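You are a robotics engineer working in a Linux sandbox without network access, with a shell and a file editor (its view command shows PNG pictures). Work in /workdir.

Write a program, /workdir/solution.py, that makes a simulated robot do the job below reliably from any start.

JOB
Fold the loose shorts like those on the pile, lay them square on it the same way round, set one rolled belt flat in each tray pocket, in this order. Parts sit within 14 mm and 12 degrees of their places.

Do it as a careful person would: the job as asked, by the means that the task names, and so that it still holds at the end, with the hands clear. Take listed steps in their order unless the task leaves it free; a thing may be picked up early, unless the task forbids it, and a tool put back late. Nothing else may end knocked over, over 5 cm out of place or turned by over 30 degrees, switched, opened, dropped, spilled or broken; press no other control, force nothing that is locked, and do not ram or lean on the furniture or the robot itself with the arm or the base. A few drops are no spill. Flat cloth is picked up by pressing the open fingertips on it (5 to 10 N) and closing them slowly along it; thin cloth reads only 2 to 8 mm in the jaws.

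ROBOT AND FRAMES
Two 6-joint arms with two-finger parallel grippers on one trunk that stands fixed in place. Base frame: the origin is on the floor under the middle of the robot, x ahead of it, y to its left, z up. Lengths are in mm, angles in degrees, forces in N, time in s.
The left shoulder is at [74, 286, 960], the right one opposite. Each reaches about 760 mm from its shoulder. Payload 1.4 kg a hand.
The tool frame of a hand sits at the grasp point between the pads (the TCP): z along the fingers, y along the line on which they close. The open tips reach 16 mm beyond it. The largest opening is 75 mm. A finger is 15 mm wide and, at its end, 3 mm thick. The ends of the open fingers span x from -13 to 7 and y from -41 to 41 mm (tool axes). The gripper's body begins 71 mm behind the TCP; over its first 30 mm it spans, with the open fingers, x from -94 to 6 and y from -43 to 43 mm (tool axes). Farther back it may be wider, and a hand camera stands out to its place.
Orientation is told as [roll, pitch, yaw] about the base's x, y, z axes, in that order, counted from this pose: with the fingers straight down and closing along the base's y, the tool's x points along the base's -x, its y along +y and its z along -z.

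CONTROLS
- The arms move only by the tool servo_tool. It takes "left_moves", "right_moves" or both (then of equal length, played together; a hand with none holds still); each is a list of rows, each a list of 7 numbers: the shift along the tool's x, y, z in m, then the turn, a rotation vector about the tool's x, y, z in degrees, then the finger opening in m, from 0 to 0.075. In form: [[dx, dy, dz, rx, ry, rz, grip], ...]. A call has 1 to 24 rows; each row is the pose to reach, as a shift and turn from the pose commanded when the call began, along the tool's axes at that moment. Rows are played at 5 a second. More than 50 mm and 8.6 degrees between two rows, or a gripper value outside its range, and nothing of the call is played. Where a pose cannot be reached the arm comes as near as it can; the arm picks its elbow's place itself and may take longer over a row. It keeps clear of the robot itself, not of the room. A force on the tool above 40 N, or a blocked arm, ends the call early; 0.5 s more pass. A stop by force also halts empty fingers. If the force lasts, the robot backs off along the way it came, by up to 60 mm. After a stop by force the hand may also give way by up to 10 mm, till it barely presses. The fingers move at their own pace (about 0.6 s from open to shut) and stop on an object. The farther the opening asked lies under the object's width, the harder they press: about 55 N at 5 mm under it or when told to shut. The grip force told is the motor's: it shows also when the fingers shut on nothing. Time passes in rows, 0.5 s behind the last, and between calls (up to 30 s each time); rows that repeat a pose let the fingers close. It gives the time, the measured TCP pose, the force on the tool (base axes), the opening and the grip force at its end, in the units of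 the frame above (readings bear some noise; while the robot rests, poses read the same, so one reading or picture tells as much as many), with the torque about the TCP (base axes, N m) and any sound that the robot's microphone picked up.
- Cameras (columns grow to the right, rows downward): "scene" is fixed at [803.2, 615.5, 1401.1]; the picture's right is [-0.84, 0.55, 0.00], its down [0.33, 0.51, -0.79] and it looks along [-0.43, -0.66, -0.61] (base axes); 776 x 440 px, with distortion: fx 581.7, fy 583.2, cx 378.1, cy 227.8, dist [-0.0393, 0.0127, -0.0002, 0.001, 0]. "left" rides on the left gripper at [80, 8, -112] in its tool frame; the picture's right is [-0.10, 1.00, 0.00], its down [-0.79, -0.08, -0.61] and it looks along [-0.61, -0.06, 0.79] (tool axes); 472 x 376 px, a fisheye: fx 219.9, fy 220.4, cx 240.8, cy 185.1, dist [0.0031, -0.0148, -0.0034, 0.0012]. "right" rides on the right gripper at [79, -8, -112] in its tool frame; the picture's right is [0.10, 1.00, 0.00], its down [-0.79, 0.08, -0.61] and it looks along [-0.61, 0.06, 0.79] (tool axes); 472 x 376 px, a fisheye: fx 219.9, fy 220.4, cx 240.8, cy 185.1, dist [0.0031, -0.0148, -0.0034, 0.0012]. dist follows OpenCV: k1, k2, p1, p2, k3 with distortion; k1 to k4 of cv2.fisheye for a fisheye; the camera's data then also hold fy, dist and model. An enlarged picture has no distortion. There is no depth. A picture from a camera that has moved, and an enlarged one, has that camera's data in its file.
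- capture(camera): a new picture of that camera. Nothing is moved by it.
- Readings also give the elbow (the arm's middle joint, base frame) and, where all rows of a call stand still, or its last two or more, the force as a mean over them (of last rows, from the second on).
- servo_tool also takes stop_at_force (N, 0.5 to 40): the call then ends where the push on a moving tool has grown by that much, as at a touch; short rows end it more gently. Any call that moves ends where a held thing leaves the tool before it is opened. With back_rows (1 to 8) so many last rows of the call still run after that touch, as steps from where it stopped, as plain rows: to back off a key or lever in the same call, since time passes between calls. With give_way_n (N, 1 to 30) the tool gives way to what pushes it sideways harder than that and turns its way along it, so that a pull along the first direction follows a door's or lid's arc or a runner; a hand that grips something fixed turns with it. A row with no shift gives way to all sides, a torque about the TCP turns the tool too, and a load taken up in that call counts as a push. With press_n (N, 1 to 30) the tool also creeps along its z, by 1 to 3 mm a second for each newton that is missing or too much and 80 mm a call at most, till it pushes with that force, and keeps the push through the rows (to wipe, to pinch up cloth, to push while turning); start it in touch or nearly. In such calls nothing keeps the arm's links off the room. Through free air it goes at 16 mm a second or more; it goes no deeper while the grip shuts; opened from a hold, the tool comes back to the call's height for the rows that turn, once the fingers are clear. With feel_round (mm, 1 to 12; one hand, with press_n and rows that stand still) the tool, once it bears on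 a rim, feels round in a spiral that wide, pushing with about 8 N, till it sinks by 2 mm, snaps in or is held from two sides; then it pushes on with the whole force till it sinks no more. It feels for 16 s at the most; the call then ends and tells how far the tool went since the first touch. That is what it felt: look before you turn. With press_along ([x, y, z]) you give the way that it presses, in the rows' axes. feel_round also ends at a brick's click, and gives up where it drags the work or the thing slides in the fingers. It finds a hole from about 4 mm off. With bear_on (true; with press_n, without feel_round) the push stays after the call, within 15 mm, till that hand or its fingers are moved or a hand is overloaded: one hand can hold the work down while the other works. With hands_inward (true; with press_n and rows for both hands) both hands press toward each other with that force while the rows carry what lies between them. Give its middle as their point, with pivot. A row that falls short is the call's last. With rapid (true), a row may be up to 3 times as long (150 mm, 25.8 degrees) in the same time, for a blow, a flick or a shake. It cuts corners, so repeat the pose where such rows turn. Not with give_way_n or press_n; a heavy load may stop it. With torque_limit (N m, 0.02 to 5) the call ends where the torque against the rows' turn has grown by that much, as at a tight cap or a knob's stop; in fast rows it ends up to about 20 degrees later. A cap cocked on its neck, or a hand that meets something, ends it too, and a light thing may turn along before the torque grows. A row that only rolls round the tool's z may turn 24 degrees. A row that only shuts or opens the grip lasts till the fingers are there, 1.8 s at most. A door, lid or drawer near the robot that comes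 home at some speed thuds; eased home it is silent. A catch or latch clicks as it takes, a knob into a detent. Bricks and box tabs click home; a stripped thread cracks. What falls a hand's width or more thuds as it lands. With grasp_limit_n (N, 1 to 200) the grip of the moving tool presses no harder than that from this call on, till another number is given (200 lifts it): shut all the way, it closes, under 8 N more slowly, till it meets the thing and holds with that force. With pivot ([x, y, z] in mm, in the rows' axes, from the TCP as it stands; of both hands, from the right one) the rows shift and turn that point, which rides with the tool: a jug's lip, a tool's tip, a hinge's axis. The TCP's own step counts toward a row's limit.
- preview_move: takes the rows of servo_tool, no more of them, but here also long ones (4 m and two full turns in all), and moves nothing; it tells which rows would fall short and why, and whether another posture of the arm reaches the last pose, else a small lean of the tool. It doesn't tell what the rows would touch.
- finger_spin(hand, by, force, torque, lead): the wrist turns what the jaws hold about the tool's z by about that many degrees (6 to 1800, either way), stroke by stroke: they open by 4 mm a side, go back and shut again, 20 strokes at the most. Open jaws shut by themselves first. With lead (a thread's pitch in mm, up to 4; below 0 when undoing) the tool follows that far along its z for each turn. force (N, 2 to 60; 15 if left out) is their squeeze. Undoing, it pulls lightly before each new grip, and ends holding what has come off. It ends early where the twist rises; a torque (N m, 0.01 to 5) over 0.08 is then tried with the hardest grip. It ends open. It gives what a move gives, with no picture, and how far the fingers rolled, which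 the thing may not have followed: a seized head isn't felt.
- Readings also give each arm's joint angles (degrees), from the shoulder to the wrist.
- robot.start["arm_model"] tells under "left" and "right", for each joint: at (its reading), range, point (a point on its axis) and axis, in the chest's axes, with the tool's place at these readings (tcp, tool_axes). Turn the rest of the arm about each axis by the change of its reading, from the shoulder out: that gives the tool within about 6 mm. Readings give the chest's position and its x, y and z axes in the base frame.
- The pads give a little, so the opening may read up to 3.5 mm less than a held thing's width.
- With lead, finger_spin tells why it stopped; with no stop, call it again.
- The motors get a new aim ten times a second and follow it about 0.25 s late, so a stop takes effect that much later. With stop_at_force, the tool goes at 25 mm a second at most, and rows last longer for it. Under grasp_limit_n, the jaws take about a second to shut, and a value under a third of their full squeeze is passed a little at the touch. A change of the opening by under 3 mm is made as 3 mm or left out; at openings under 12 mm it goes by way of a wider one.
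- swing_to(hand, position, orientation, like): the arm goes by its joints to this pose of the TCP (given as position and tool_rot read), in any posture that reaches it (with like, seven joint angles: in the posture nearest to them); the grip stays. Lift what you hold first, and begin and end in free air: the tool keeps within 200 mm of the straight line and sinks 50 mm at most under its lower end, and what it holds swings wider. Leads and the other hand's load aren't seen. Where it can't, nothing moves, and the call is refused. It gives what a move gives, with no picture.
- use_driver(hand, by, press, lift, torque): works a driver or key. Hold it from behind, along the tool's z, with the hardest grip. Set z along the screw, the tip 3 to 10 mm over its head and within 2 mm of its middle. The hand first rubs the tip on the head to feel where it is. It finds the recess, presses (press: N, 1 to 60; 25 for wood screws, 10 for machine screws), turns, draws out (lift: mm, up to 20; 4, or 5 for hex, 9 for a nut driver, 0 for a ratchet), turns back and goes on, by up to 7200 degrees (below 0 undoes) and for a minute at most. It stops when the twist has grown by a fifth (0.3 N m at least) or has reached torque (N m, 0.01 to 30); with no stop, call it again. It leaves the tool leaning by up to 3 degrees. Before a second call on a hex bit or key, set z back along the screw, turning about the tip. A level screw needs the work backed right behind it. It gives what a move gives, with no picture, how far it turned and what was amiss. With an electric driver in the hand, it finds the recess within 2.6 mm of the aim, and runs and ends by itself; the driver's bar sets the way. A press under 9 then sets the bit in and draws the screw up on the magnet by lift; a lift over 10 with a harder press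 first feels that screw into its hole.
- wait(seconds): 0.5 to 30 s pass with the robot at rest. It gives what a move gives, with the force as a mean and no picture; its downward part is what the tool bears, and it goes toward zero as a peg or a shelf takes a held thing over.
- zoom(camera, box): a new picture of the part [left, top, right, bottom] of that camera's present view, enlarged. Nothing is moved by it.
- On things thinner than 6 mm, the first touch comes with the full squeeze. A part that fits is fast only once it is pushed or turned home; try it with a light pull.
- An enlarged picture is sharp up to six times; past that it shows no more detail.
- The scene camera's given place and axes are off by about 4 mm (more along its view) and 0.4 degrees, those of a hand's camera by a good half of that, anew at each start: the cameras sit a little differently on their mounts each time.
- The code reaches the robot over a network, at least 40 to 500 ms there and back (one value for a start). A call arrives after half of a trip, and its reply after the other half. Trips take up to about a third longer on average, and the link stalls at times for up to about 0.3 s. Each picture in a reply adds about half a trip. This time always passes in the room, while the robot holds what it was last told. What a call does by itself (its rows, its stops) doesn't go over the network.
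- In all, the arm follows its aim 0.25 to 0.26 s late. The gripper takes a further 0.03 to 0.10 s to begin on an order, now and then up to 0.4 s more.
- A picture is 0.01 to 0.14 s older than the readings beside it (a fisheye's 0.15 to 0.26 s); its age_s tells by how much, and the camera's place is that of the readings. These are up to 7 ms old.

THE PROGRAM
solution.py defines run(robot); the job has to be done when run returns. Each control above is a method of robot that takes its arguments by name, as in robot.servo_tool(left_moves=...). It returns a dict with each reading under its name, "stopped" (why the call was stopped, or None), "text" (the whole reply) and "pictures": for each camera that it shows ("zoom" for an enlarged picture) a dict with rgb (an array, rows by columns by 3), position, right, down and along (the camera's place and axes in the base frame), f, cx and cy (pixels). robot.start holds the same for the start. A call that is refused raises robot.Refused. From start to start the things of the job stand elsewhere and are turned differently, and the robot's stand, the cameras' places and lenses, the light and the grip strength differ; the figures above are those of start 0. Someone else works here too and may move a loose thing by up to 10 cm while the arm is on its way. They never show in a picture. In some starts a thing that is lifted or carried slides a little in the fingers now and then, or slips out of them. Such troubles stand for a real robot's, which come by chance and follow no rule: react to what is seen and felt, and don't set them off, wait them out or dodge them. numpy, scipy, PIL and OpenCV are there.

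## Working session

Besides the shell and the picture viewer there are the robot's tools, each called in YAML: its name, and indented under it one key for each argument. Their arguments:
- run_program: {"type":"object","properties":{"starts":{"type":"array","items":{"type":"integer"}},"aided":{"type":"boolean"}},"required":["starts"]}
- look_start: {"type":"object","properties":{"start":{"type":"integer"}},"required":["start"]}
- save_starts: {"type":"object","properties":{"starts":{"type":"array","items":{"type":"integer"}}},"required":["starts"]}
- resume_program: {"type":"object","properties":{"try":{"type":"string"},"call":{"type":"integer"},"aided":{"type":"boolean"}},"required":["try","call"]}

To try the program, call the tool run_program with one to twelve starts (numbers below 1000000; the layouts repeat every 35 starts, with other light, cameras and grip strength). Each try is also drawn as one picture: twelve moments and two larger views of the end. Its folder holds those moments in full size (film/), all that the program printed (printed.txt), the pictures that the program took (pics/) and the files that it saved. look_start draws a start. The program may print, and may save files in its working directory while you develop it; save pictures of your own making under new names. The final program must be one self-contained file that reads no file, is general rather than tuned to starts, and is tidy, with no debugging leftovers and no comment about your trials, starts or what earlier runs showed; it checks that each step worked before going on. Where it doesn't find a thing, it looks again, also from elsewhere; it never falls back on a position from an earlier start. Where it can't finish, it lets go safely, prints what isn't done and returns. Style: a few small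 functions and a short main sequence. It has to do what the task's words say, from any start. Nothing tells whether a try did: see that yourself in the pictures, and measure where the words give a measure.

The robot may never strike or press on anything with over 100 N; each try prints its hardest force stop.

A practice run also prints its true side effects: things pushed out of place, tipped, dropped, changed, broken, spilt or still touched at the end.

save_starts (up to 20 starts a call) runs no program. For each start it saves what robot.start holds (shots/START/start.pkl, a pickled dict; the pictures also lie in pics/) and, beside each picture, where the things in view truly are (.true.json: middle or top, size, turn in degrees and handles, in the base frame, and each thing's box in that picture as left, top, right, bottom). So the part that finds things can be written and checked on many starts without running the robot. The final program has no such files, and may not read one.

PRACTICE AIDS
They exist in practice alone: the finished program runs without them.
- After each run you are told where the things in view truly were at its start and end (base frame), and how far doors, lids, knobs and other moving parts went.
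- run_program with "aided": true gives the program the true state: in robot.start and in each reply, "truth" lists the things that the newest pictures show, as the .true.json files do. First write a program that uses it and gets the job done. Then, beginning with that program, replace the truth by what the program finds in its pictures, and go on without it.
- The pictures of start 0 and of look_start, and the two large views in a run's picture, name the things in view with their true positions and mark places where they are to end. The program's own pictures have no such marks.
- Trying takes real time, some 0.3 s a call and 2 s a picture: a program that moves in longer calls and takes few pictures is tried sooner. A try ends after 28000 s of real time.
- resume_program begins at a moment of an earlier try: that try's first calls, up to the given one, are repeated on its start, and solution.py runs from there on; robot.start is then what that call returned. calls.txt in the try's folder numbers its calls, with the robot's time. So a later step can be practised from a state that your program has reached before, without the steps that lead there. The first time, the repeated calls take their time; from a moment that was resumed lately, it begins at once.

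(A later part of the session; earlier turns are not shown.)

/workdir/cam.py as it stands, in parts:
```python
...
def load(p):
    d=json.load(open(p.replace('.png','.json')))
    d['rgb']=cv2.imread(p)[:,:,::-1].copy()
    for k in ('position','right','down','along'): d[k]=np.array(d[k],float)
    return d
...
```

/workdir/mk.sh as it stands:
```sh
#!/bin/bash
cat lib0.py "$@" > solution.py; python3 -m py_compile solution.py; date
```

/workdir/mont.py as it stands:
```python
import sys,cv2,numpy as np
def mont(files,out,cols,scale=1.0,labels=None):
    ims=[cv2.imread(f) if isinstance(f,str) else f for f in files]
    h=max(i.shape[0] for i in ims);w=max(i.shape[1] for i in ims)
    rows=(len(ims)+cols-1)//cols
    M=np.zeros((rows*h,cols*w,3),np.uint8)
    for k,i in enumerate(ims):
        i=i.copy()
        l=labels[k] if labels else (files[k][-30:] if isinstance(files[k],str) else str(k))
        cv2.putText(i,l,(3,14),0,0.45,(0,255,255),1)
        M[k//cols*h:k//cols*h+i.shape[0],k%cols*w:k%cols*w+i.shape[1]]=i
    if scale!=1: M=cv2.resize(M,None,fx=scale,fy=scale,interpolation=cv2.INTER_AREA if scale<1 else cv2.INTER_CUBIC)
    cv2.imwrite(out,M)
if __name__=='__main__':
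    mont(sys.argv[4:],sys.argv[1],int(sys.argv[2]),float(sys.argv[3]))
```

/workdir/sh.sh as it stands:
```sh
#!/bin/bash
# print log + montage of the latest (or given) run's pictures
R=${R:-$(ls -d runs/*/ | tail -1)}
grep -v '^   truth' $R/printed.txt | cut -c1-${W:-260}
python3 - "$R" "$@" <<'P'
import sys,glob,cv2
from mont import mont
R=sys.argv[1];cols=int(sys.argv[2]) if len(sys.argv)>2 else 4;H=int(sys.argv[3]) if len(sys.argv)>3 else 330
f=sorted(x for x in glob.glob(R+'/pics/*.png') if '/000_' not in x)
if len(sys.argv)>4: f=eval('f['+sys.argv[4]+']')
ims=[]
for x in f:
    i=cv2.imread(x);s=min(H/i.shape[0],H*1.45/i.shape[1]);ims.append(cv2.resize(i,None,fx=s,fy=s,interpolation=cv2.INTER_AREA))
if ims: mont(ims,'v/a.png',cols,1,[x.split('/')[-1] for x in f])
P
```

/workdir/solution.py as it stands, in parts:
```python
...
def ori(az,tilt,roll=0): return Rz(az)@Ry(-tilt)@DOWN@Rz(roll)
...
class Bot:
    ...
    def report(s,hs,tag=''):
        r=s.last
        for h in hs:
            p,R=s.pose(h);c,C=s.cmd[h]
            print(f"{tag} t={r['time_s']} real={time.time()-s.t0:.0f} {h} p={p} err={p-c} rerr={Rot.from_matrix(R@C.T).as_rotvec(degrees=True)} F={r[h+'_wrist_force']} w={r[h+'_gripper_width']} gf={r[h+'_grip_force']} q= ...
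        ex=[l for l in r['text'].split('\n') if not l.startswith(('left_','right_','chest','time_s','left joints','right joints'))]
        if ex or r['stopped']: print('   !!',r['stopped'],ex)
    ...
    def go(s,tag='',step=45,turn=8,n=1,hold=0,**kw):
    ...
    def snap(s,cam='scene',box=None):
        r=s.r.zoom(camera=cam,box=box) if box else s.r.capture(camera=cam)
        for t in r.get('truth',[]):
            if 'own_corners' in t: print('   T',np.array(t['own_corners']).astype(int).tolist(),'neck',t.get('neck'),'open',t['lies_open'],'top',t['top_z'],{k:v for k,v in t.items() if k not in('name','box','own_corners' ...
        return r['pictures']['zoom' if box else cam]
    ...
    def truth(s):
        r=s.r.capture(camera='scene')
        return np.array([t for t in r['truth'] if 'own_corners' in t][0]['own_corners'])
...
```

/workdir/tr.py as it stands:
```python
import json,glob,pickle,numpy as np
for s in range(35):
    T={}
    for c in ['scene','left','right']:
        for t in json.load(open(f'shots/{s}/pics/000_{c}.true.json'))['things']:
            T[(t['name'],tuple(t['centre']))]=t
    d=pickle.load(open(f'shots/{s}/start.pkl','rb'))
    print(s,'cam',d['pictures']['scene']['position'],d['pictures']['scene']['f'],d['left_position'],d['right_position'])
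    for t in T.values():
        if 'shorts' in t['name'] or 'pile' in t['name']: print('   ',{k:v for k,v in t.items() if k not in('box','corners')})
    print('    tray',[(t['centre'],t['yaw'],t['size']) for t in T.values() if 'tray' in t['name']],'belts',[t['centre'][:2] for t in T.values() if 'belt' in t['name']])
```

View /workdir/start0/pics/000_scene.png

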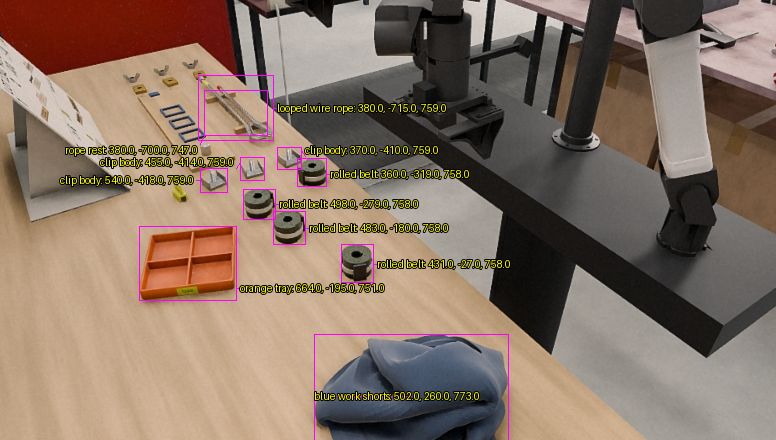

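```bash
cd /workdir && python3 tr.py | cut -c1-520 | head -24; ls runs/012_start5 runs/012_start5/*; cat runs/012_start5/printed.txt | cut -c1-300
```

```text
0 cam [ 803.2  615.5 1401.1] 581.7 [271.0, 38.5, 981.5] [231.1, -494.4, 1015.9]
    {'name': 'blue work shorts', 'centre': [502.0, 260.0, 773.0], 'top_z': 854.0, 'own_corners': [[454.0, 252.0, 741.0], [507.0, 150.0, 741.0], [611.0, 182.0, 747.0], [585.0, 304.0, 742.0]], 'lies_open': 0.18, 'neck': [557.0, 205.0, 741.0]}
    tray [([664.0, -195.0, 751.0], 157.0, [150.0, 150.0, 22.0])] belts [[431.0, -27.0], [360.0, -319.0], [483.0, -180.0], [498.0, -279.0]]
1 cam [ 654.6  830.5 1694.4] 581.7 [270.0, 43.0, 981.5] [325.5, -221.4, 981.2]
    {'name': 'blue work shorts', 'centre': [444.0, 148.0, 773.0], 'top_z': 854.0, 'own_corners': [[395.0, 148.0, 741.0], [431.0, 39.0, 741.0], [539.0, 53.0, 747.0], [533.0, 178.0, 742.0]], 'lies_open': 0.18, 'neck': [489.0, 85.0, 741.0]}
    tray [([676.0, -133.0, 751.0], 76.0, [150.0, 150.0, 22.0])] belts [[535.0, -155.0], [409.0, -327.0], [328.0, -203.0], [423.0, -213.0]]
2 cam [ 441.2 -852.6 1839. ] 581.7 [326.0, 223.9, 980.6] [259.6, -85.2, 1011.5]
    {'name': 'blue work shorts', 'centre': [331.0, 276.0, 773.0], 'top_z': 854.0, 'own_corners': [[285.0, 292.0, 741.0], [285.0, 177.0, 741.0], [392.0, 156.0, 747.0], [425.0, 278.0, 742.0]], 'lies_open': 0.18, 'neck': [354.0, 202.0, 741.0]}
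    tray [([600.0, 76.0, 751.0], -22.0, [150.0, 150.0, 22.0])] belts [[284.0, -268.0], [427.0, -108.0], [430.0, 30.0], [310.0, 85.0]]
3 cam [ 756.9  349.7 1624.6] 428.0 [303.9, 135.5, 981.1] [289.1, -166.5, 1026.5]
    {'name': 'blue work shorts', 'centre': [500.0, 282.0, 773.0], 'top_z': 855.0, 'own_corners': [[452.0, 279.0, 741.0], [494.0, 173.0, 741.0], [601.0, 194.0, 747.0], [587.0, 319.0, 742.0]], 'lies_open': 0.18, 'neck': [549.0, 222.0, 741.0]}
    tray [([614.0, -12.0, 751.0], 131.0, [150.0, 150.0, 22.0])] belts [[330.0, -115.0], [430.0, -13.0], [313.0, -243.0], [508.0, -263.0]]
4 cam [ 512.2 1158.  1518.9] 581.7 [304.5, 252.1, 1021.7] [276.6, -13.0, 980.5]
    {'name': 'blue work shorts', 'centre': [482.0, 461.0, 773.0], 'top_z': 855.0, 'own_corners': [[434.0, 459.0, 741.0], [472.0, 351.0, 741.0], [580.0, 368.0, 747.0], [570.0, 494.0, 742.0]], 'lies_open': 0.18, 'neck': [529.0, 399.0, 741.0]}
    tray [([530.0, 102.0, 751.0], -158.0, [150.0, 150.0, 22.0])] belts [[285.0, 20.0], [454.0, -127.0], [346.0, 235.0], [377.0, 70.0]]
5 cam [ 759.4 -568.5 1651.6] 418.4 [272.2, -3.5, 981.9] [307.7, -285.0, 981.1]
    {'name': 'blue work shorts', 'centre': [489.0, 44.0, 773.0], 'top_z': 855.0, 'own_corners': [[443.0, 60.0, 741.0], [441.0, -54.0, 741.0], [548.0, -76.0, 747.0], [583.0, 44.0, 742.0]], 'lies_open': 0.18, 'neck': [511.0, -30.0, 741.0]}
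    tray [([680.0, -356.0, 751.0], -85.0, [150.0, 150.0, 22.0])] belts [[352.0, -369.0], [323.0, -481.0], [530.0, -169.0], [359.0, -256.0]]
6 cam [ 756.6 -501.1 1558. ] 581.7 [296.5, 257.2, 980.1] [303.8, -386.3, 975.9]
    {'name': 'blue work shorts', 'centre': [404.0, 463.0, 773.0], 'top_z': 855.0, 'own_corners': [[358.0, 479.0, 741.0], [358.0, 364.0, 741.0], [465.0, 344.0, 747.0], [498.0, 465.0, 742.0]], 'lies_open': 0.18, 'neck': [427.0, 389.0, 741.0]}
    tray [([599.0, 197.0, 751.0], -8.0, [150.0, 150.0, 22.0])] belts [[391.0, 131.0], [455.0, -28.0], [309.0, -52.0], [603.0, 49.0]]
7 cam [ 640.6  921.8 1627.4] 581.7 [272.7, 30.7, 1005.0] [302.6, -252.5, 980.8]
    {'name': 'blue work shorts', 'centre': [488.0, 158.0, 773.0], 'top_z': 854.0, 'own_corners': [[441.0, 169.0, 741.0], [451.0, 54.0, 741.0], [560.0, 44.0, 747.0], [581.0, 168.0, 742.0]], 'lies_open': 0.18, 'neck': [518.0, 86.0, 741.0]}
    tray [([680.0, -228.0, 751.0], 126.0, [150.0, 150.0, 22.0])] belts [[377.0, -166.0], [342.0, -361.0], [575.0, -41.0], [510.0, -334.0]]
runs/012_start5/calls.txt
runs/012_start5/film.png
runs/012_start5/printed.txt
runs/012_start5/solution.py

runs/012_start5:
calls.txt
film
film.png
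pics
printed.txt
solution.py

runs/012_start5/film:
00_55s.png
01_55s.png
02_61s.png
03_61s.png
04_61s.png
05_67s.png
06_67s.png
07_74s.png
08_74s.png
09_74s.png
10_74s.png
11_74s.png

runs/012_start5/pics:
059_zoom.json
059_zoom.png
062_zoom.json
062_zoom.png
064_zoom.json
064_zoom.png
068_zoom.json
068_zoom.png
ready t=64.2 real=12 left p=[ 326.1  329.9 1250.7] err=[-3.9 -5.1  0.7] rerr=[-2.2 -0.5 -1.2] F=[1.1, -3.3, -1.7] w=2.6 gf=14.3 q=[-33.7, -27.7, 0.0, 88.4, 62.0, 58.5, 73.9]
ready t=64.2 real=12 right p=[ 332.7  -26.8 1245.8] err=[ 2.7  8.2 -4.2] rerr=[ 0.2 -0.8  1. ] F=[0.1, 0.7, -4.0] w=2.9 gf=53.4 q=[64.2, -3.6, 0.0, 74.0, 52.8, 123.5, -70.4]
   T [[355, 357, 789], [359, -70, 790], [311, -35, 1246], [358, 315, 1233]] neck [327.0, 119.0, 1251.0] open 0.14 top 1260.0 {}
fling t=67.1 real=25 left p=[407.9 320.3 868.5] err=[  7.9 -14.7   8.5] rerr=[-1.7 -1.  -0.1] F=[2.2, 0.5, -4.0] w=2.6 gf=14.2 q=[-15.4, 0.5, 0.0, 143.8, 0.0, 79.4, 78.5]
fling t=67.1 real=25 right p=[409.2 -28.2 867.1] err=[9.2 6.8 7.1] rerr=[ 1.2 -1.8  0.4] F=[2.4, 3.6, -0.4] w=2.9 gf=54.4 q=[48.3, 20.2, 0.0, 119.9, 4.0, 103.7, -71.4]
   T [[488, 339, 773], [601, -52, 741], [396, -45, 878], [434, 306, 840]] neck [415.0, 112.0, 863.0] open 0.52 top 890.0 {}
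lay t=69.5 real=39 left p=[304.6 323.9 796.2] err=[ 14.6 -11.1   6.2] rerr=[-1.6 -2.6  0.2] F=[1.7, -2.3, 2.8] w=2.6 gf=13.5 q=[-21.7, 0.6, 0.0, 158.0, 0.6, 80.5, 70.5]
lay t=69.5 real=39 right p=[313.6 -25.1 800.9] err=[23.6  9.9 10.9] rerr=[ 1.6 -3.1 -0.5] F=[1.2, -0.5, 1.0] w=2.9 gf=54.2 q=[58.6, 24.8, 0.0, 123.4, 11.9, 102.8, -58.1]
   T [[488, 339, 773], [569, -46, 741], [304, -42, 815], [327, 309, 769]] neck [311.0, 116.0, 799.0] open 0.61 top 826.0 {}
open t=71.7 real=50 left p=[299.4 316.2 792.3] err=[ 9.4 -8.8  2.3] rerr=[-1.2 -1.4  0.6] F=[1.0, 2.3, -0.8] w=39.8 gf=0.0 q=[-19.4, 0.3, 0.0, 159.1, 0.6, 82.2, 72.8]
open t=71.7 real=50 right p=[309.3 -24.3 796.6] err=[19.3  0.7  6.6] rerr=[ 0.4 -2.1 -0.5] F=[-0.1, -1.8, 0.4] w=40.3 gf=0.0 q=[59.2, 26.0, 0.0, 122.2, 13.6, 102.8, -57.4]
away t=73.5 real=56 left p=[263.2 395.3 979.9] err=[ 3.2 -4.7 -0.1] rerr=[-0.9 -1.2  0.8] F=[-0.1, -2.8, -2.7] w=39.8 gf=0.1 q=[-44.7, -20.2, 0.0, 124.4, 60.8, 74.8, 48.2]
away t=73.5 real=56 right p=[270.6 -98.4 981.3] err=[10.6  1.6  1.3] rerr=[-0.  -1.9 -0.5] F=[-0.2, 0.2, -2.6] w=40.3 gf=0.0 q=[58.1, -8.3, 0.0, 115.6, 54.7, 102.4, -58.5]
   T [[488, 339, 773], [569, -46, 741], [280, -53, 741], [275, 299, 761]] neck [274.0, 112.0, 745.0] open 0.66 top 810.0 {}
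```

View /workdir/runs/012_start5/film.png

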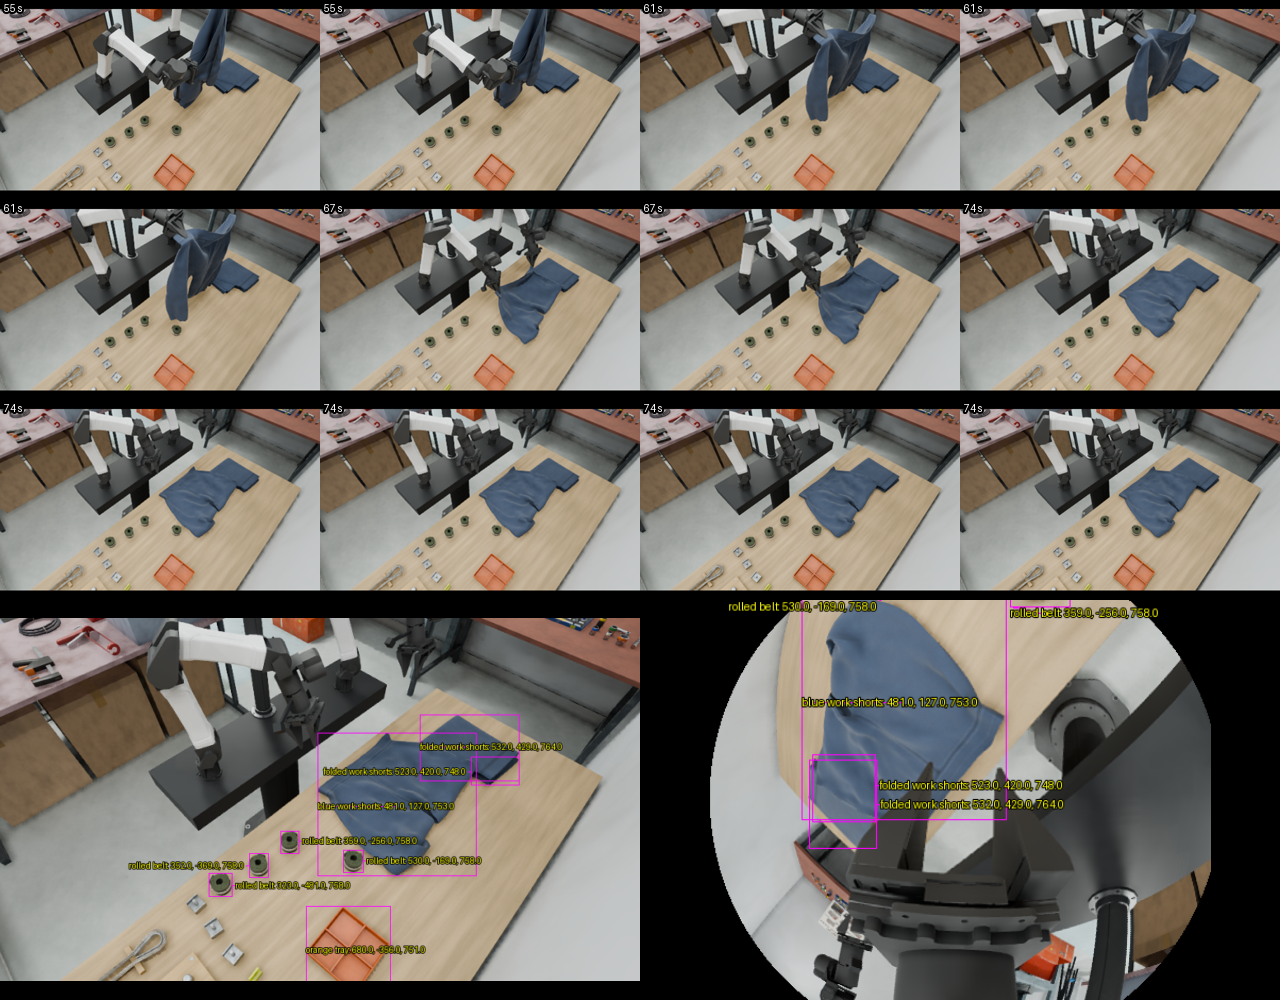

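```bash
cd /workdir && ls v; cat runs/007_start0/survey.json | python3 -c "
import json,sys
d=json.load(sys.stdin);print(type(d));print(json.dumps(d)[:2500])"
```

```text
a.png
b.png
<class 'list'>
[{"cam": "left", "truth": [{"name": "blue work shorts", "centre": [502.0, 260.0, 773.0], "corners": [[485.0, 390.0, 741.0], [376.0, 268.0, 779.0], [512.0, 134.0, 744.0], [634.0, 262.0, 749.0]], "top_z": 854.0, "own_corners": [[454.0, 252.0, 741.0], [507.0, 150.0, 741.0], [611.0, 182.0, 747.0], [585.0, 304.0, 742.0]], "lies_open": 0.18, "neck": [557.0, 205.0, 741.0]}, {"name": "orange tray", "centre": [664.0, -195.0, 751.0], "size": [150.0, 150.0, 22.0], "yaw": 157.0, "tilt": 0, "foot_top_z": [740.0, 762.0]}, {"name": "rolled belt", "centre": [431.0, -27.0, 758.0], "size": [54.0, 55.0, 36.0], "yaw": 160.0, "tilt": 0, "foot_top_z": [740.0, 776.0]}, {"name": "rolled belt", "centre": [360.0, -319.0, 758.0], "size": [54.0, 55.0, 36.0], "yaw": 90.0, "tilt": 0, "foot_top_z": [740.0, 776.0]}, {"name": "rolled belt", "centre": [483.0, -180.0, 758.0], "size": [54.0, 55.0, 36.0], "yaw": -83.0, "tilt": 0, "foot_top_z": [740.0, 776.0]}, {"name": "rolled belt", "centre": [498.0, -279.0, 758.0], "size": [54.0, 55.0, 36.0], "yaw": -80.0, "tilt": 0, "foot_top_z": [740.0, 776.0]}, {"name": "clip body", "centre": [370.0, -410.0, 759.0], "size": [36.0, 40.0, 37.0], "yaw": -86.0, "tilt": 0, "foot_top_z": [740.0, 777.0]}, {"name": "clip body", "centre": [455.0, -414.0, 759.0], "size": [36.0, 40.0, 37.0], "yaw": -97.0, "tilt": 0, "foot_top_z": [740.0, 777.0]}, {"name": "folded work shorts", "centre": [502.0, 572.0, 764.0], "size": [317.0, 278.0, 16.0], "yaw": -95.0, "tilt": 0, "foot_top_z": [756.0, 772.0]}, {"name": "folded work shorts", "centre": [493.0, 566.0, 748.0], "size": [317.0, 278.0, 16.0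], "yaw": -97.0, "tilt": 0, "foot_top_z": [737.0, 758.0]}, {"name": "clip body", "centre": [540.0, -418.0, 759.0], "size": [36.0, 40.0, 37.0], "yaw": -81.0, "tilt": 0, "foot_top_z": [740.0, 777.0]}, {"name": "lot tag", "centre": [615.0, -410.0, 759.0], "size": [32.0, 18.0, 39.0], "yaw": -82.0, "tilt": 0, "foot_top_z": [740.0, 778.0]}], "read": {"left_position": [388.7, 297.7, 1030.7], "left_tool_rot": [0.1, -16.1, -0.1], "left_wrist_force": [-1.3, -1.3, -0.2], "left_mean force": [-2.97, -0.05, -1.98], "left_torque": [0.01, 0.04, 0.01], "left_gripper_width": 0.0, "left_grip_force": 41.9, "left_joint angles": [0.5, 8.2, 0.0, 83.5, 72.2, 90.2, 0.4], "left_elbow": [118.0, 300.0, 1220.9], "right_position": [359.3, -160.7, 1030.0], "right_tool_rot": [0.2, -15.8, 24.9], "right_wrist_force": [-6.0, -2.3, -4.6], "right_mean force": [-3.59, -1.54, -2.86], "right_torque": [-0.03, -0.04, -0.04], "r
```

```bash
cd /workdir && python3 - <<'P'
from cam import *
from mont import mont
import json
ims=[]
for s in [0,30,13,2]:
    p=load(f'runs/007_start{s}/pics/007_zoom.png')
    ims.append(p['rgb'][:,:,::-1])
    p=load(f'runs/007_start{s}/pics/006_left.png')
    ims.append(p['rgb'][:,:,::-1])
mont(ims,'v/a.png',4,1,[str(i) for i in range(8)])
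P
```

```text
(no output)
```

View /workdir/v/a.png

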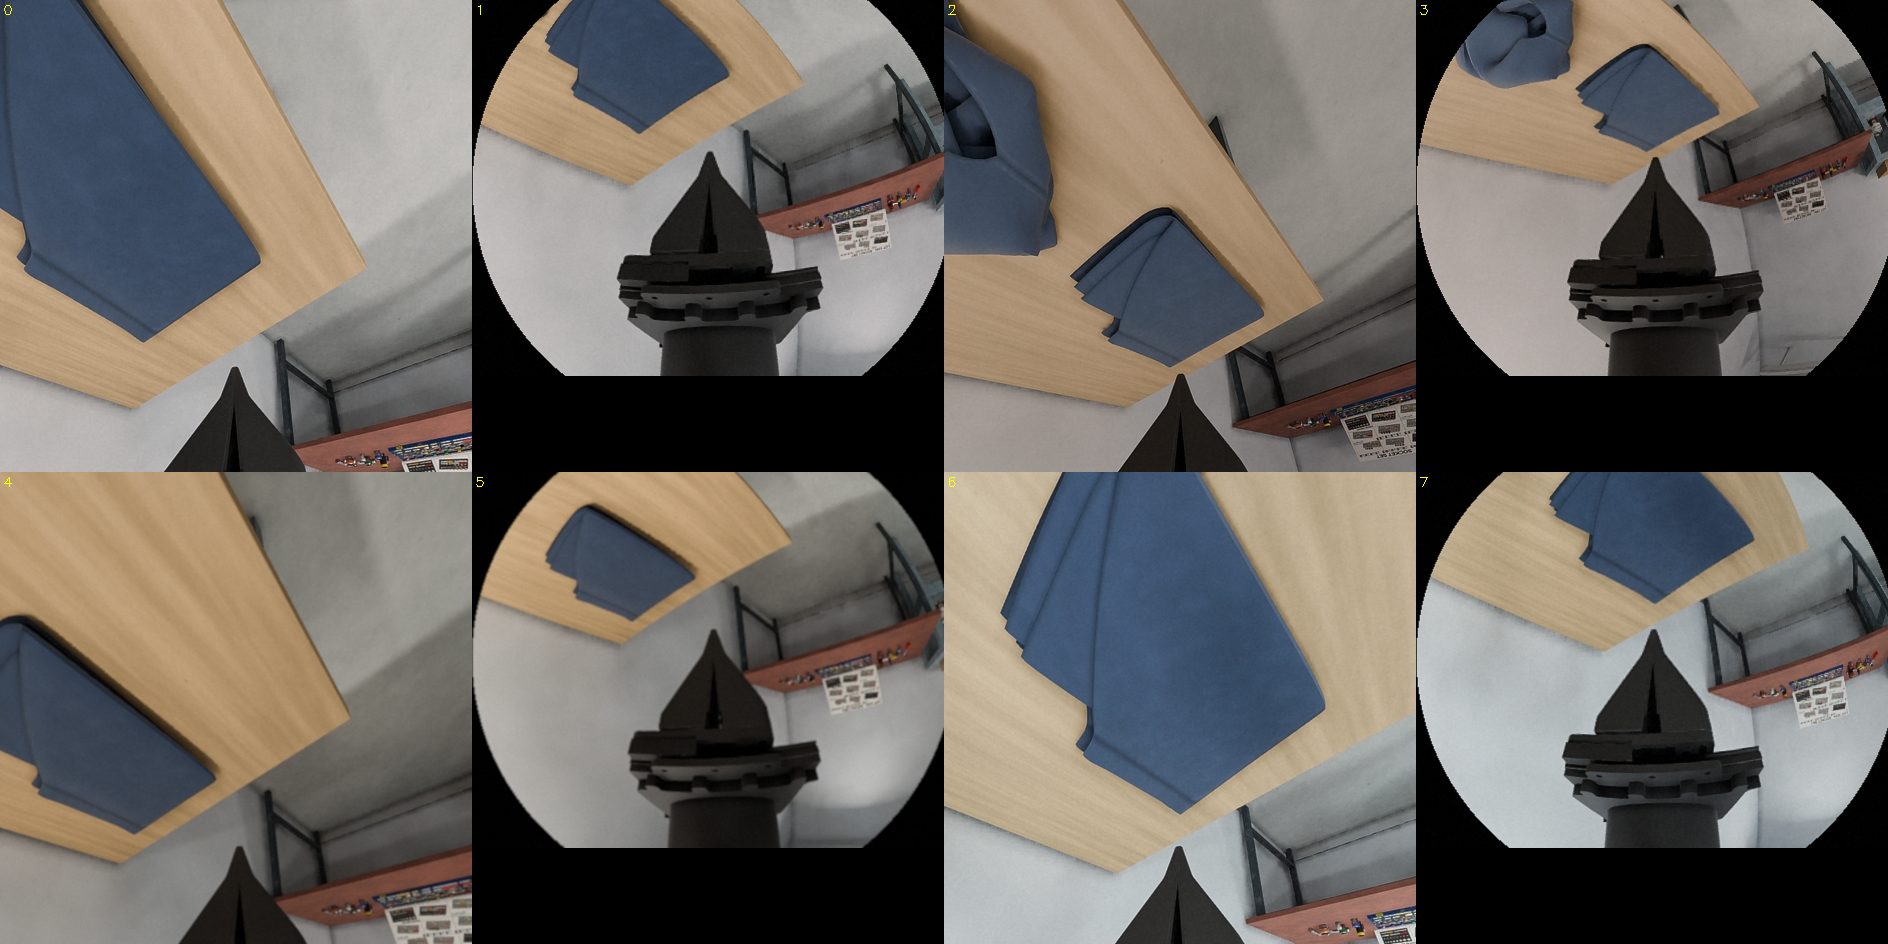

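```bash
cd /workdir && cat > lay.py <<'P'
import json,glob,pickle,numpy as np,cv2
def things(s):
    T={}
    for c in ['scene','left','right']:
        for t in json.load(open(f'shots/{s}/pics/000_{c}.true.json'))['things']: T[(t['name'],tuple(t['centre']))]=t
    for f in glob.glob(f'runs/*_start{s}/survey.json'):
        for e in json.load(open(f)):
            for t in e['truth']: T[(t['name'],tuple(t['centre']))]=t
    return list(T.values())
def rect(c,size,yaw):
    a=np.radians(yaw);R=np.array([[np.cos(a),-np.sin(a)],[np.sin(a),np.cos(a)]])
    return np.array(c[:2])+(np.array([[1,1],[1,-1],[-1,-1],[-1,1]])*np.array(size[:2])/2)@R.T
if __name__=='__main__':
    from mont import mont
    ims=[];k=0.21
    for s in range(35):
        T=things(s);im=np.full((int(1000*k),int(1850*k),3),60,np.uint8)
        P=lambda p:np.round(np.stack([(1200-np.asarray(p)[...,1])*k,(1000-np.asarray(p)[...,0])*k],-1)).astype(np.int32)
        cl=sorted([t['centre'] for t in T if t['name']=='clip body'])
        if cl:
            x0=cl[0][0]-80;y1=cl[0][1]+1260
            cv2.fillPoly(im,[P([[x0,y1],[x0+700,y1],[x0+700,-900],[x0,-900]])],(150,190,220))
        for t in T:
            n=t['name']
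            if 'own_corners' in t: cv2.fillPoly(im,[P(np.array(t['corners'])[:,:2])],(200,140,90));cv2.circle(im,tuple(map(int,P(t['own_corners'][3][:2]))),2,(0,0,255),-1)
            elif 'size' in t: cv2.fillPoly(im,[P(rect(t['centre'],t['size'],t['yaw']))],(120,60,20) if 'folded' in n else (0,110,255) if 'tray' in n else (20,60,40) if 'belt' in n else (200,0,200))
        for y in (300,-300):
            for r in (550,700): cv2.circle(im,tuple(map(int,P([60,y]))),int(r*k),(0,255,0) if y>0 else (0,0,255),1)
        ims.append(im)
    mont(ims,'v/a.png',5,1,[str(i) for i in range(35)])
P
python3 lay.py
```

```text
(no output)
```

View /workdir/v/a.png

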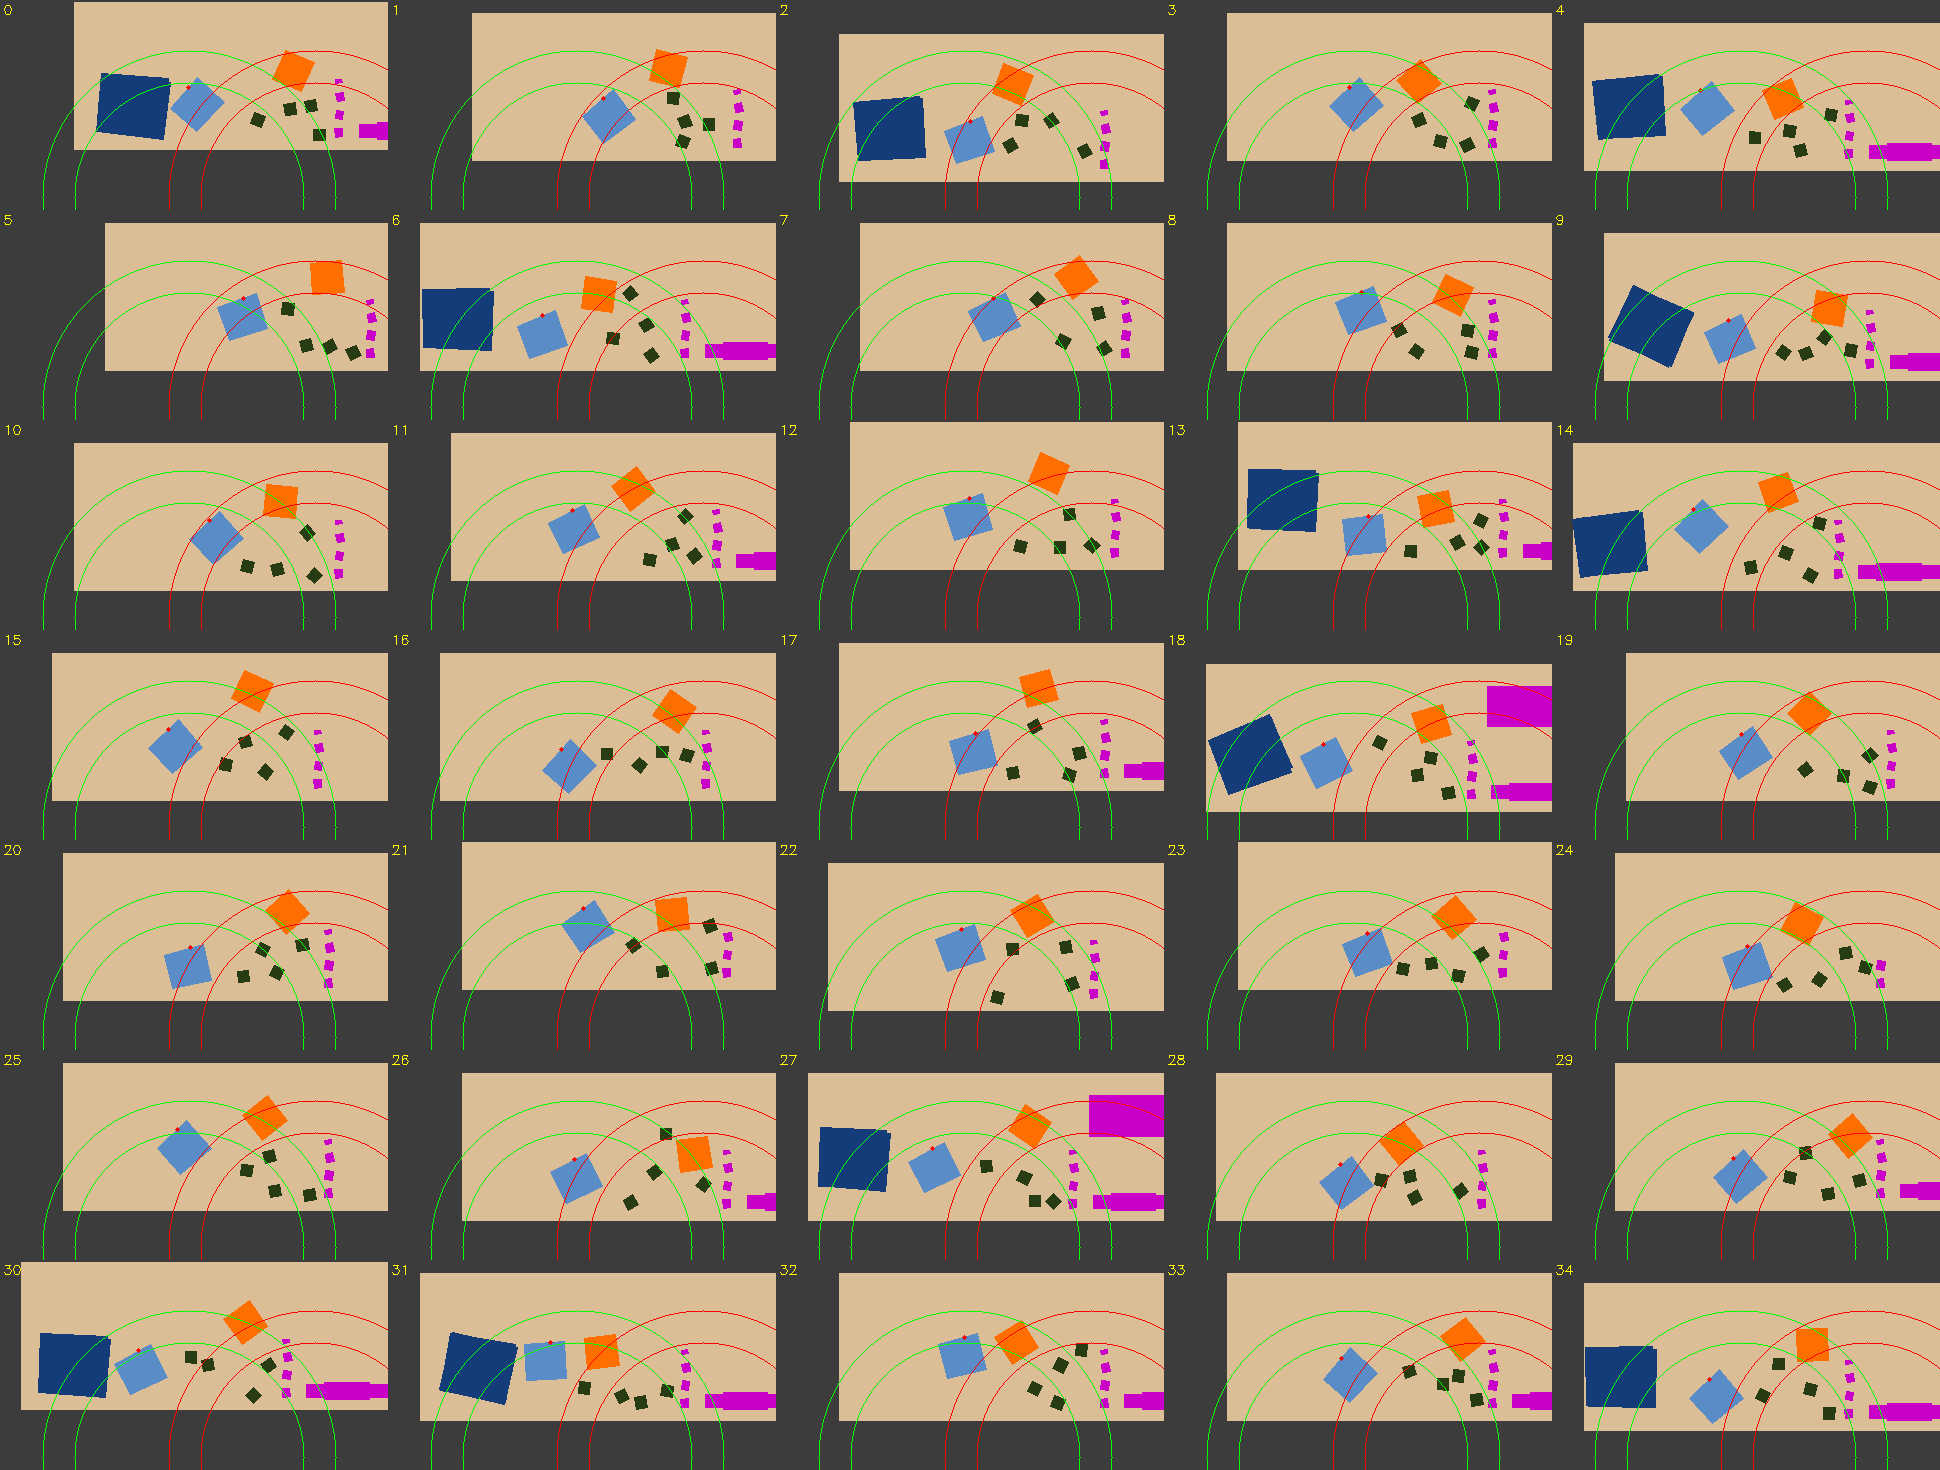

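```bash
cd /workdir && ls runs/008_start5/pics runs/009_start5/pics runs/010_start5/pics runs/011_start5/pics | grep png; cat runs/008_start5/solution.py | sed -n '/^def run/,$p'; cat runs/010_start5/solution.py | sed -n '/^def run/,$p'; R=runs/008_start5 ./sh.sh 4 470 | cut -c1-220
```

```text
024_left.png
027_zoom.png
028_zoom.png
030_zoom.png
031_zoom.png
034_zoom.png
035_zoom.png
039_right.png
041_right.png
042_scene.png
044_right.png
046_right.png
048_zoom.png
050_right.png
054_scene.png
055_left.png
056_right.png
042_right.png
043_scene.png
045_right.png
047_right.png
049_zoom.png
051_right.png
055_scene.png
056_left.png
057_right.png
058_zoom.png
062_zoom.png
066_zoom.png
069_zoom.png
070_left.png
071_right.png
def run(robot):
    b=Bot(robot)
    b.go(left=nat('left',[450,60,1440],108),right=([330,-200,1080],ori(55,65),0),step=25,hold=3,tag='up')
    for i in range(3):
        b.snap('scene',[330,0,600,270]);b.snap('right',[100,0,380,220])
        robot.wait(seconds=1)
    b.go(left=([450,60,1440],ori(azim('left',[450,60]),108,0)@Rx(0)),right=([520,-200,1050],ori(80,60),0),step=25,hold=3,tag='up')
    b.snap('right')
def run(robot):
    b=Bot(robot)
    B=corners(b)[2]+[24,8,0]
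    R=ori(85,85)
    b.go(right=(B+[-8,-90,5],R,75),hold=2,tag='pre')
    b.snap('right')
    b.go(right=(B+[0,12,8],R,75),step=25,hold=2,tag='in')
    b.snap('right');b.snap('scene',[380,40,600,220])
    b.go(right=(None,None,0),n=3,hold=3,tag='shut')
    b.snap('right')
    b.go(left=([450,170,1340],ori(-30,90)),right=([450,-100,1250],ori(40,90)),step=25,tag='sp1')
    b.go(left=([450,230,1280],ori(-25,80)),right=([450,-130,1280],ori(25,80)),step=25,hold=3,tag='sp2')
    b.snap('scene');b.snap('left');b.snap('right')
up t=32.2 real=9 left p=[ 446.3   57.2 1435.1] err=[-3.7 -2.8 -4.9] rerr=[ 0.8 -0.3  0.1] F=[-0.7, 1.5, -5.0] w=2.9 gf=14.0 q=[32.5, 3.9, 0.0, 54.2, 14.1, 90.7, -1.1]
up t=32.2 real=9 right p=[ 329.5 -200.8 1080. ] err=[-0.5 -0.8  0. ] rerr=[-0.1  0.3 -0. ] F=[1.0, 0.8, 1.7] w=0.0 gf=41.8 q=[-2.5, -29.2, 0.0, 121.7, 38.8, 40.3, -33.7]
   T [[554, 57, 973], [471, -20, 766], [472, -49, 1079], [483, 34, 1420]] neck [506.0, -14.0, 1228.0] open 0.12 top 1436.0 {}
   T [[544, 66, 971], [457, -16, 766], [479, -50, 1079], [483, 35, 1420]] neck [511.0, -10.0, 1228.0] open 0.12 top 1435.0 {}
   T [[549, 46, 972], [446, -23, 767], [459, -53, 1081], [482, 34, 1420]] neck [500.0, -19.0, 1229.0] open 0.12 top 1436.0 {}
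   T [[549, 51, 972], [457, -32, 768], [468, -55, 1081], [482, 34, 1420]] neck [505.0, -17.0, 1229.0] open 0.12 top 1436.0 {}
   T [[550, 56, 972], [464, -25, 767], [477, -55, 1081], [483, 34, 1420]] neck [508.0, -15.0, 1229.0] open 0.12 top 1436.0 {}
   T [[550, 53, 972], [460, -31, 768], [473, -56, 1081], [482, 34, 1420]] neck [507.0, -17.0, 1229.0] open 0.12 top 1436.0 {}
up t=43.9 real=38 left p=[ 445.9   57.  1435.6] err=[-4.1 -3.  -4.4] rerr=[ 0.8 -0.3  0.1] F=[-0.3, 1.2, -3.6] w=2.9 gf=14.5 q=[32.6, 3.9, 0.0, 54.1, 14.2, 90.7, -1.1]
up t=43.9 real=38 right p=[ 516.9 -198.8 1049.9] err=[-3.1  1.2 -0.1] rerr=[-0.1  0.1 -0.1] F=[-4.1, 1.3, -2.8] w=0.0 gf=41.6 q=[-2.5, 36.7, 0.0, 50.5, 79.9, 30.9, -75.0]
   T [[548, 56, 972], [455, -25, 767], [472, -53, 1081], [482, 34, 1420]] neck [506.0, -15.0, 1229.0] open 0.12 top 1436.0 {}
```

View /workdir/v/a.png

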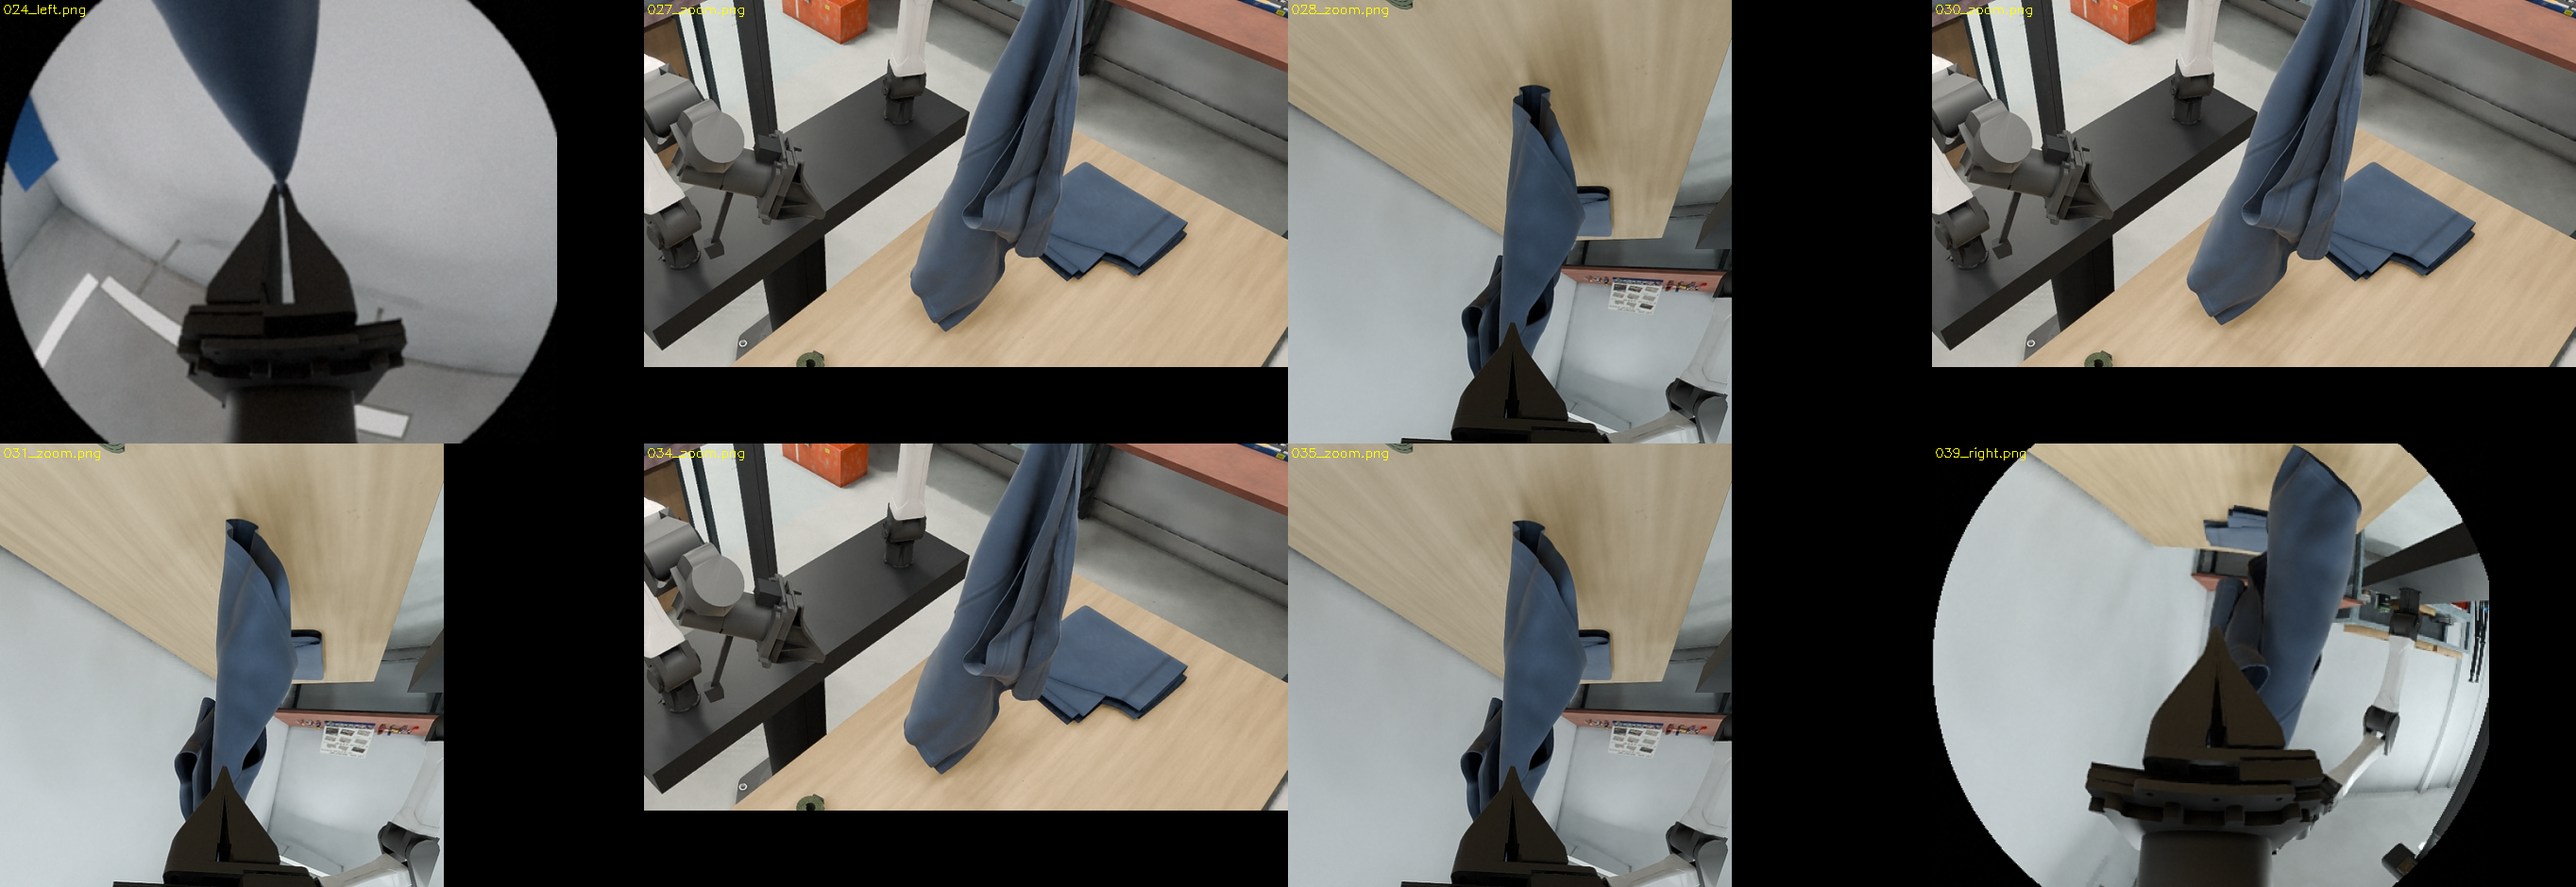

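```bash
cd /workdir && cat runs/011_start5/calls.txt | tail -32 | cut -c1-150; sed -n '/^def run/,$p' runs/011_start5/solution.py; cat > e4.py <<'P'
def run(robot):
    b=Bot(robot)
    b.report(['left','right'],'start')
    yc=110
    def both(x,z,t,w=365,g=0):
        return dict(left=([x,yc+w/2,z],ori(0,t,-90),g),right=([x,yc-w/2,z],ori(15,t,-90),g))
    def seq(l):
        l=[both(*a) for a in l];return dict(left=[a['left'] for a in l],right=[a['right'] for a in l])
    b.go(**both(690,1235,88),step=30,hold=3,tag='ready')
    b.snap('scene',[330,0,700,300])
    b.go(**seq([(660,1190,85),(340,790,35),(325,762,35)]),step=35,tag='lay')
    b.snap('scene',[330,60,700,350])
    b.go(right=(None,None,30),n=2,hold=1,tag='open')
    b.go(right=[([290,yc-200,800],ori(25,25,-90)),([280,-200,1000],ori(45,25,0))],tag='away')
    B=b.truth()[2]
    path=[]
    A=np.array([325,yc+182,762.]);E=np.array([B[0]+10,B[1]+5,770.])
    for u in np.linspace(0,1,13)[1:]:
        a=u*np.pi;p=(A+E)/2+(A-E)/2*np.cos(a)+[0,0,150*np.sin(a)]
        path.append((p,ori(-20*u,35+15*np.sin(a),-90+180*u)))
    b.go(left=path[:6],turn=8,tag='arc')
    b.snap('scene',[330,60,700,350]);b.snap('right')
    b.go(left=path[6:],turn=8,tag='arc')
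    b.snap('scene',[330,60,700,350]);b.snap('right')
    b.go(left=(None,None,30),n=2,hold=1,tag='open')
    b.go(left=[(E+[-30,0,40],None),([330,150,1020],ori(-10,16,0),0)],tag='away')
    b.snap('scene',[330,60,700,350]);b.snap('left')
P
./mk.sh e4.py
```

```text
24 35.1 s wait
25 35.4 s zoom
26 35.9 s zoom
27 38.0 s wait
28 38.3 s zoom
29 38.8 s zoom
30 40.8 s wait
31 43.9 s servo_tool
32 44.2 s capture
33 44.8 s capture
34 47.0 s servo_tool
35 47.4 s capture
36 49.8 s servo_tool
37 50.1 s capture
38 50.6 s zoom
39 54.5 s servo_tool
40 54.8 s capture
41 57.4 s servo_tool
42 60.7 s servo_tool
43 62.4 s servo_tool
44 62.7 s zoom
45 65.1 s servo_tool
46 66.4 s servo_tool
47 66.8 s zoom
48 70.2 s servo_tool
49 72.1 s servo_tool
50 72.4 s zoom
51 74.1 s servo_tool
52 76.0 s servo_tool
53 76.3 s zoom
54 76.9 s capture
55 77.4 s capture
def run(robot):
    b=Bot(robot)
    def both(x,z,t,w=340,yc=40,g=0):
        return dict(left=([x,yc+w/2,z],ori(-10,t,-90),g),right=([x,yc-w/2,z],ori(10,t,-90),g))
    b.go(**both(450,1280,80,320),tag='roll')
    b.go(**both(450,1280,80,370),hold=3,tag='taut')
    b.snap('scene',[330,0,640,280])
    b.go(**both(620,1200,90,370),step=30,tag='out')
    b.go(**both(640,1150,85,370),step=30,tag='down')
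    b.snap('scene',[330,0,640,320])
    b.go(**both(420,900,60,370),step=30,tag='lay')
    b.go(**both(290,800,45,370),step=30,tag='lay')
    b.snap('scene',[330,60,640,350])
    b.go(**both(290,800,45,350,g=40),n=2,hold=2,tag='open')
    b.go(**both(260,980,30,500,g=40),tag='away')
    b.snap('scene',[330,60,640,350]);b.snap('left');b.snap('right')
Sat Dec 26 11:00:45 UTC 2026
```

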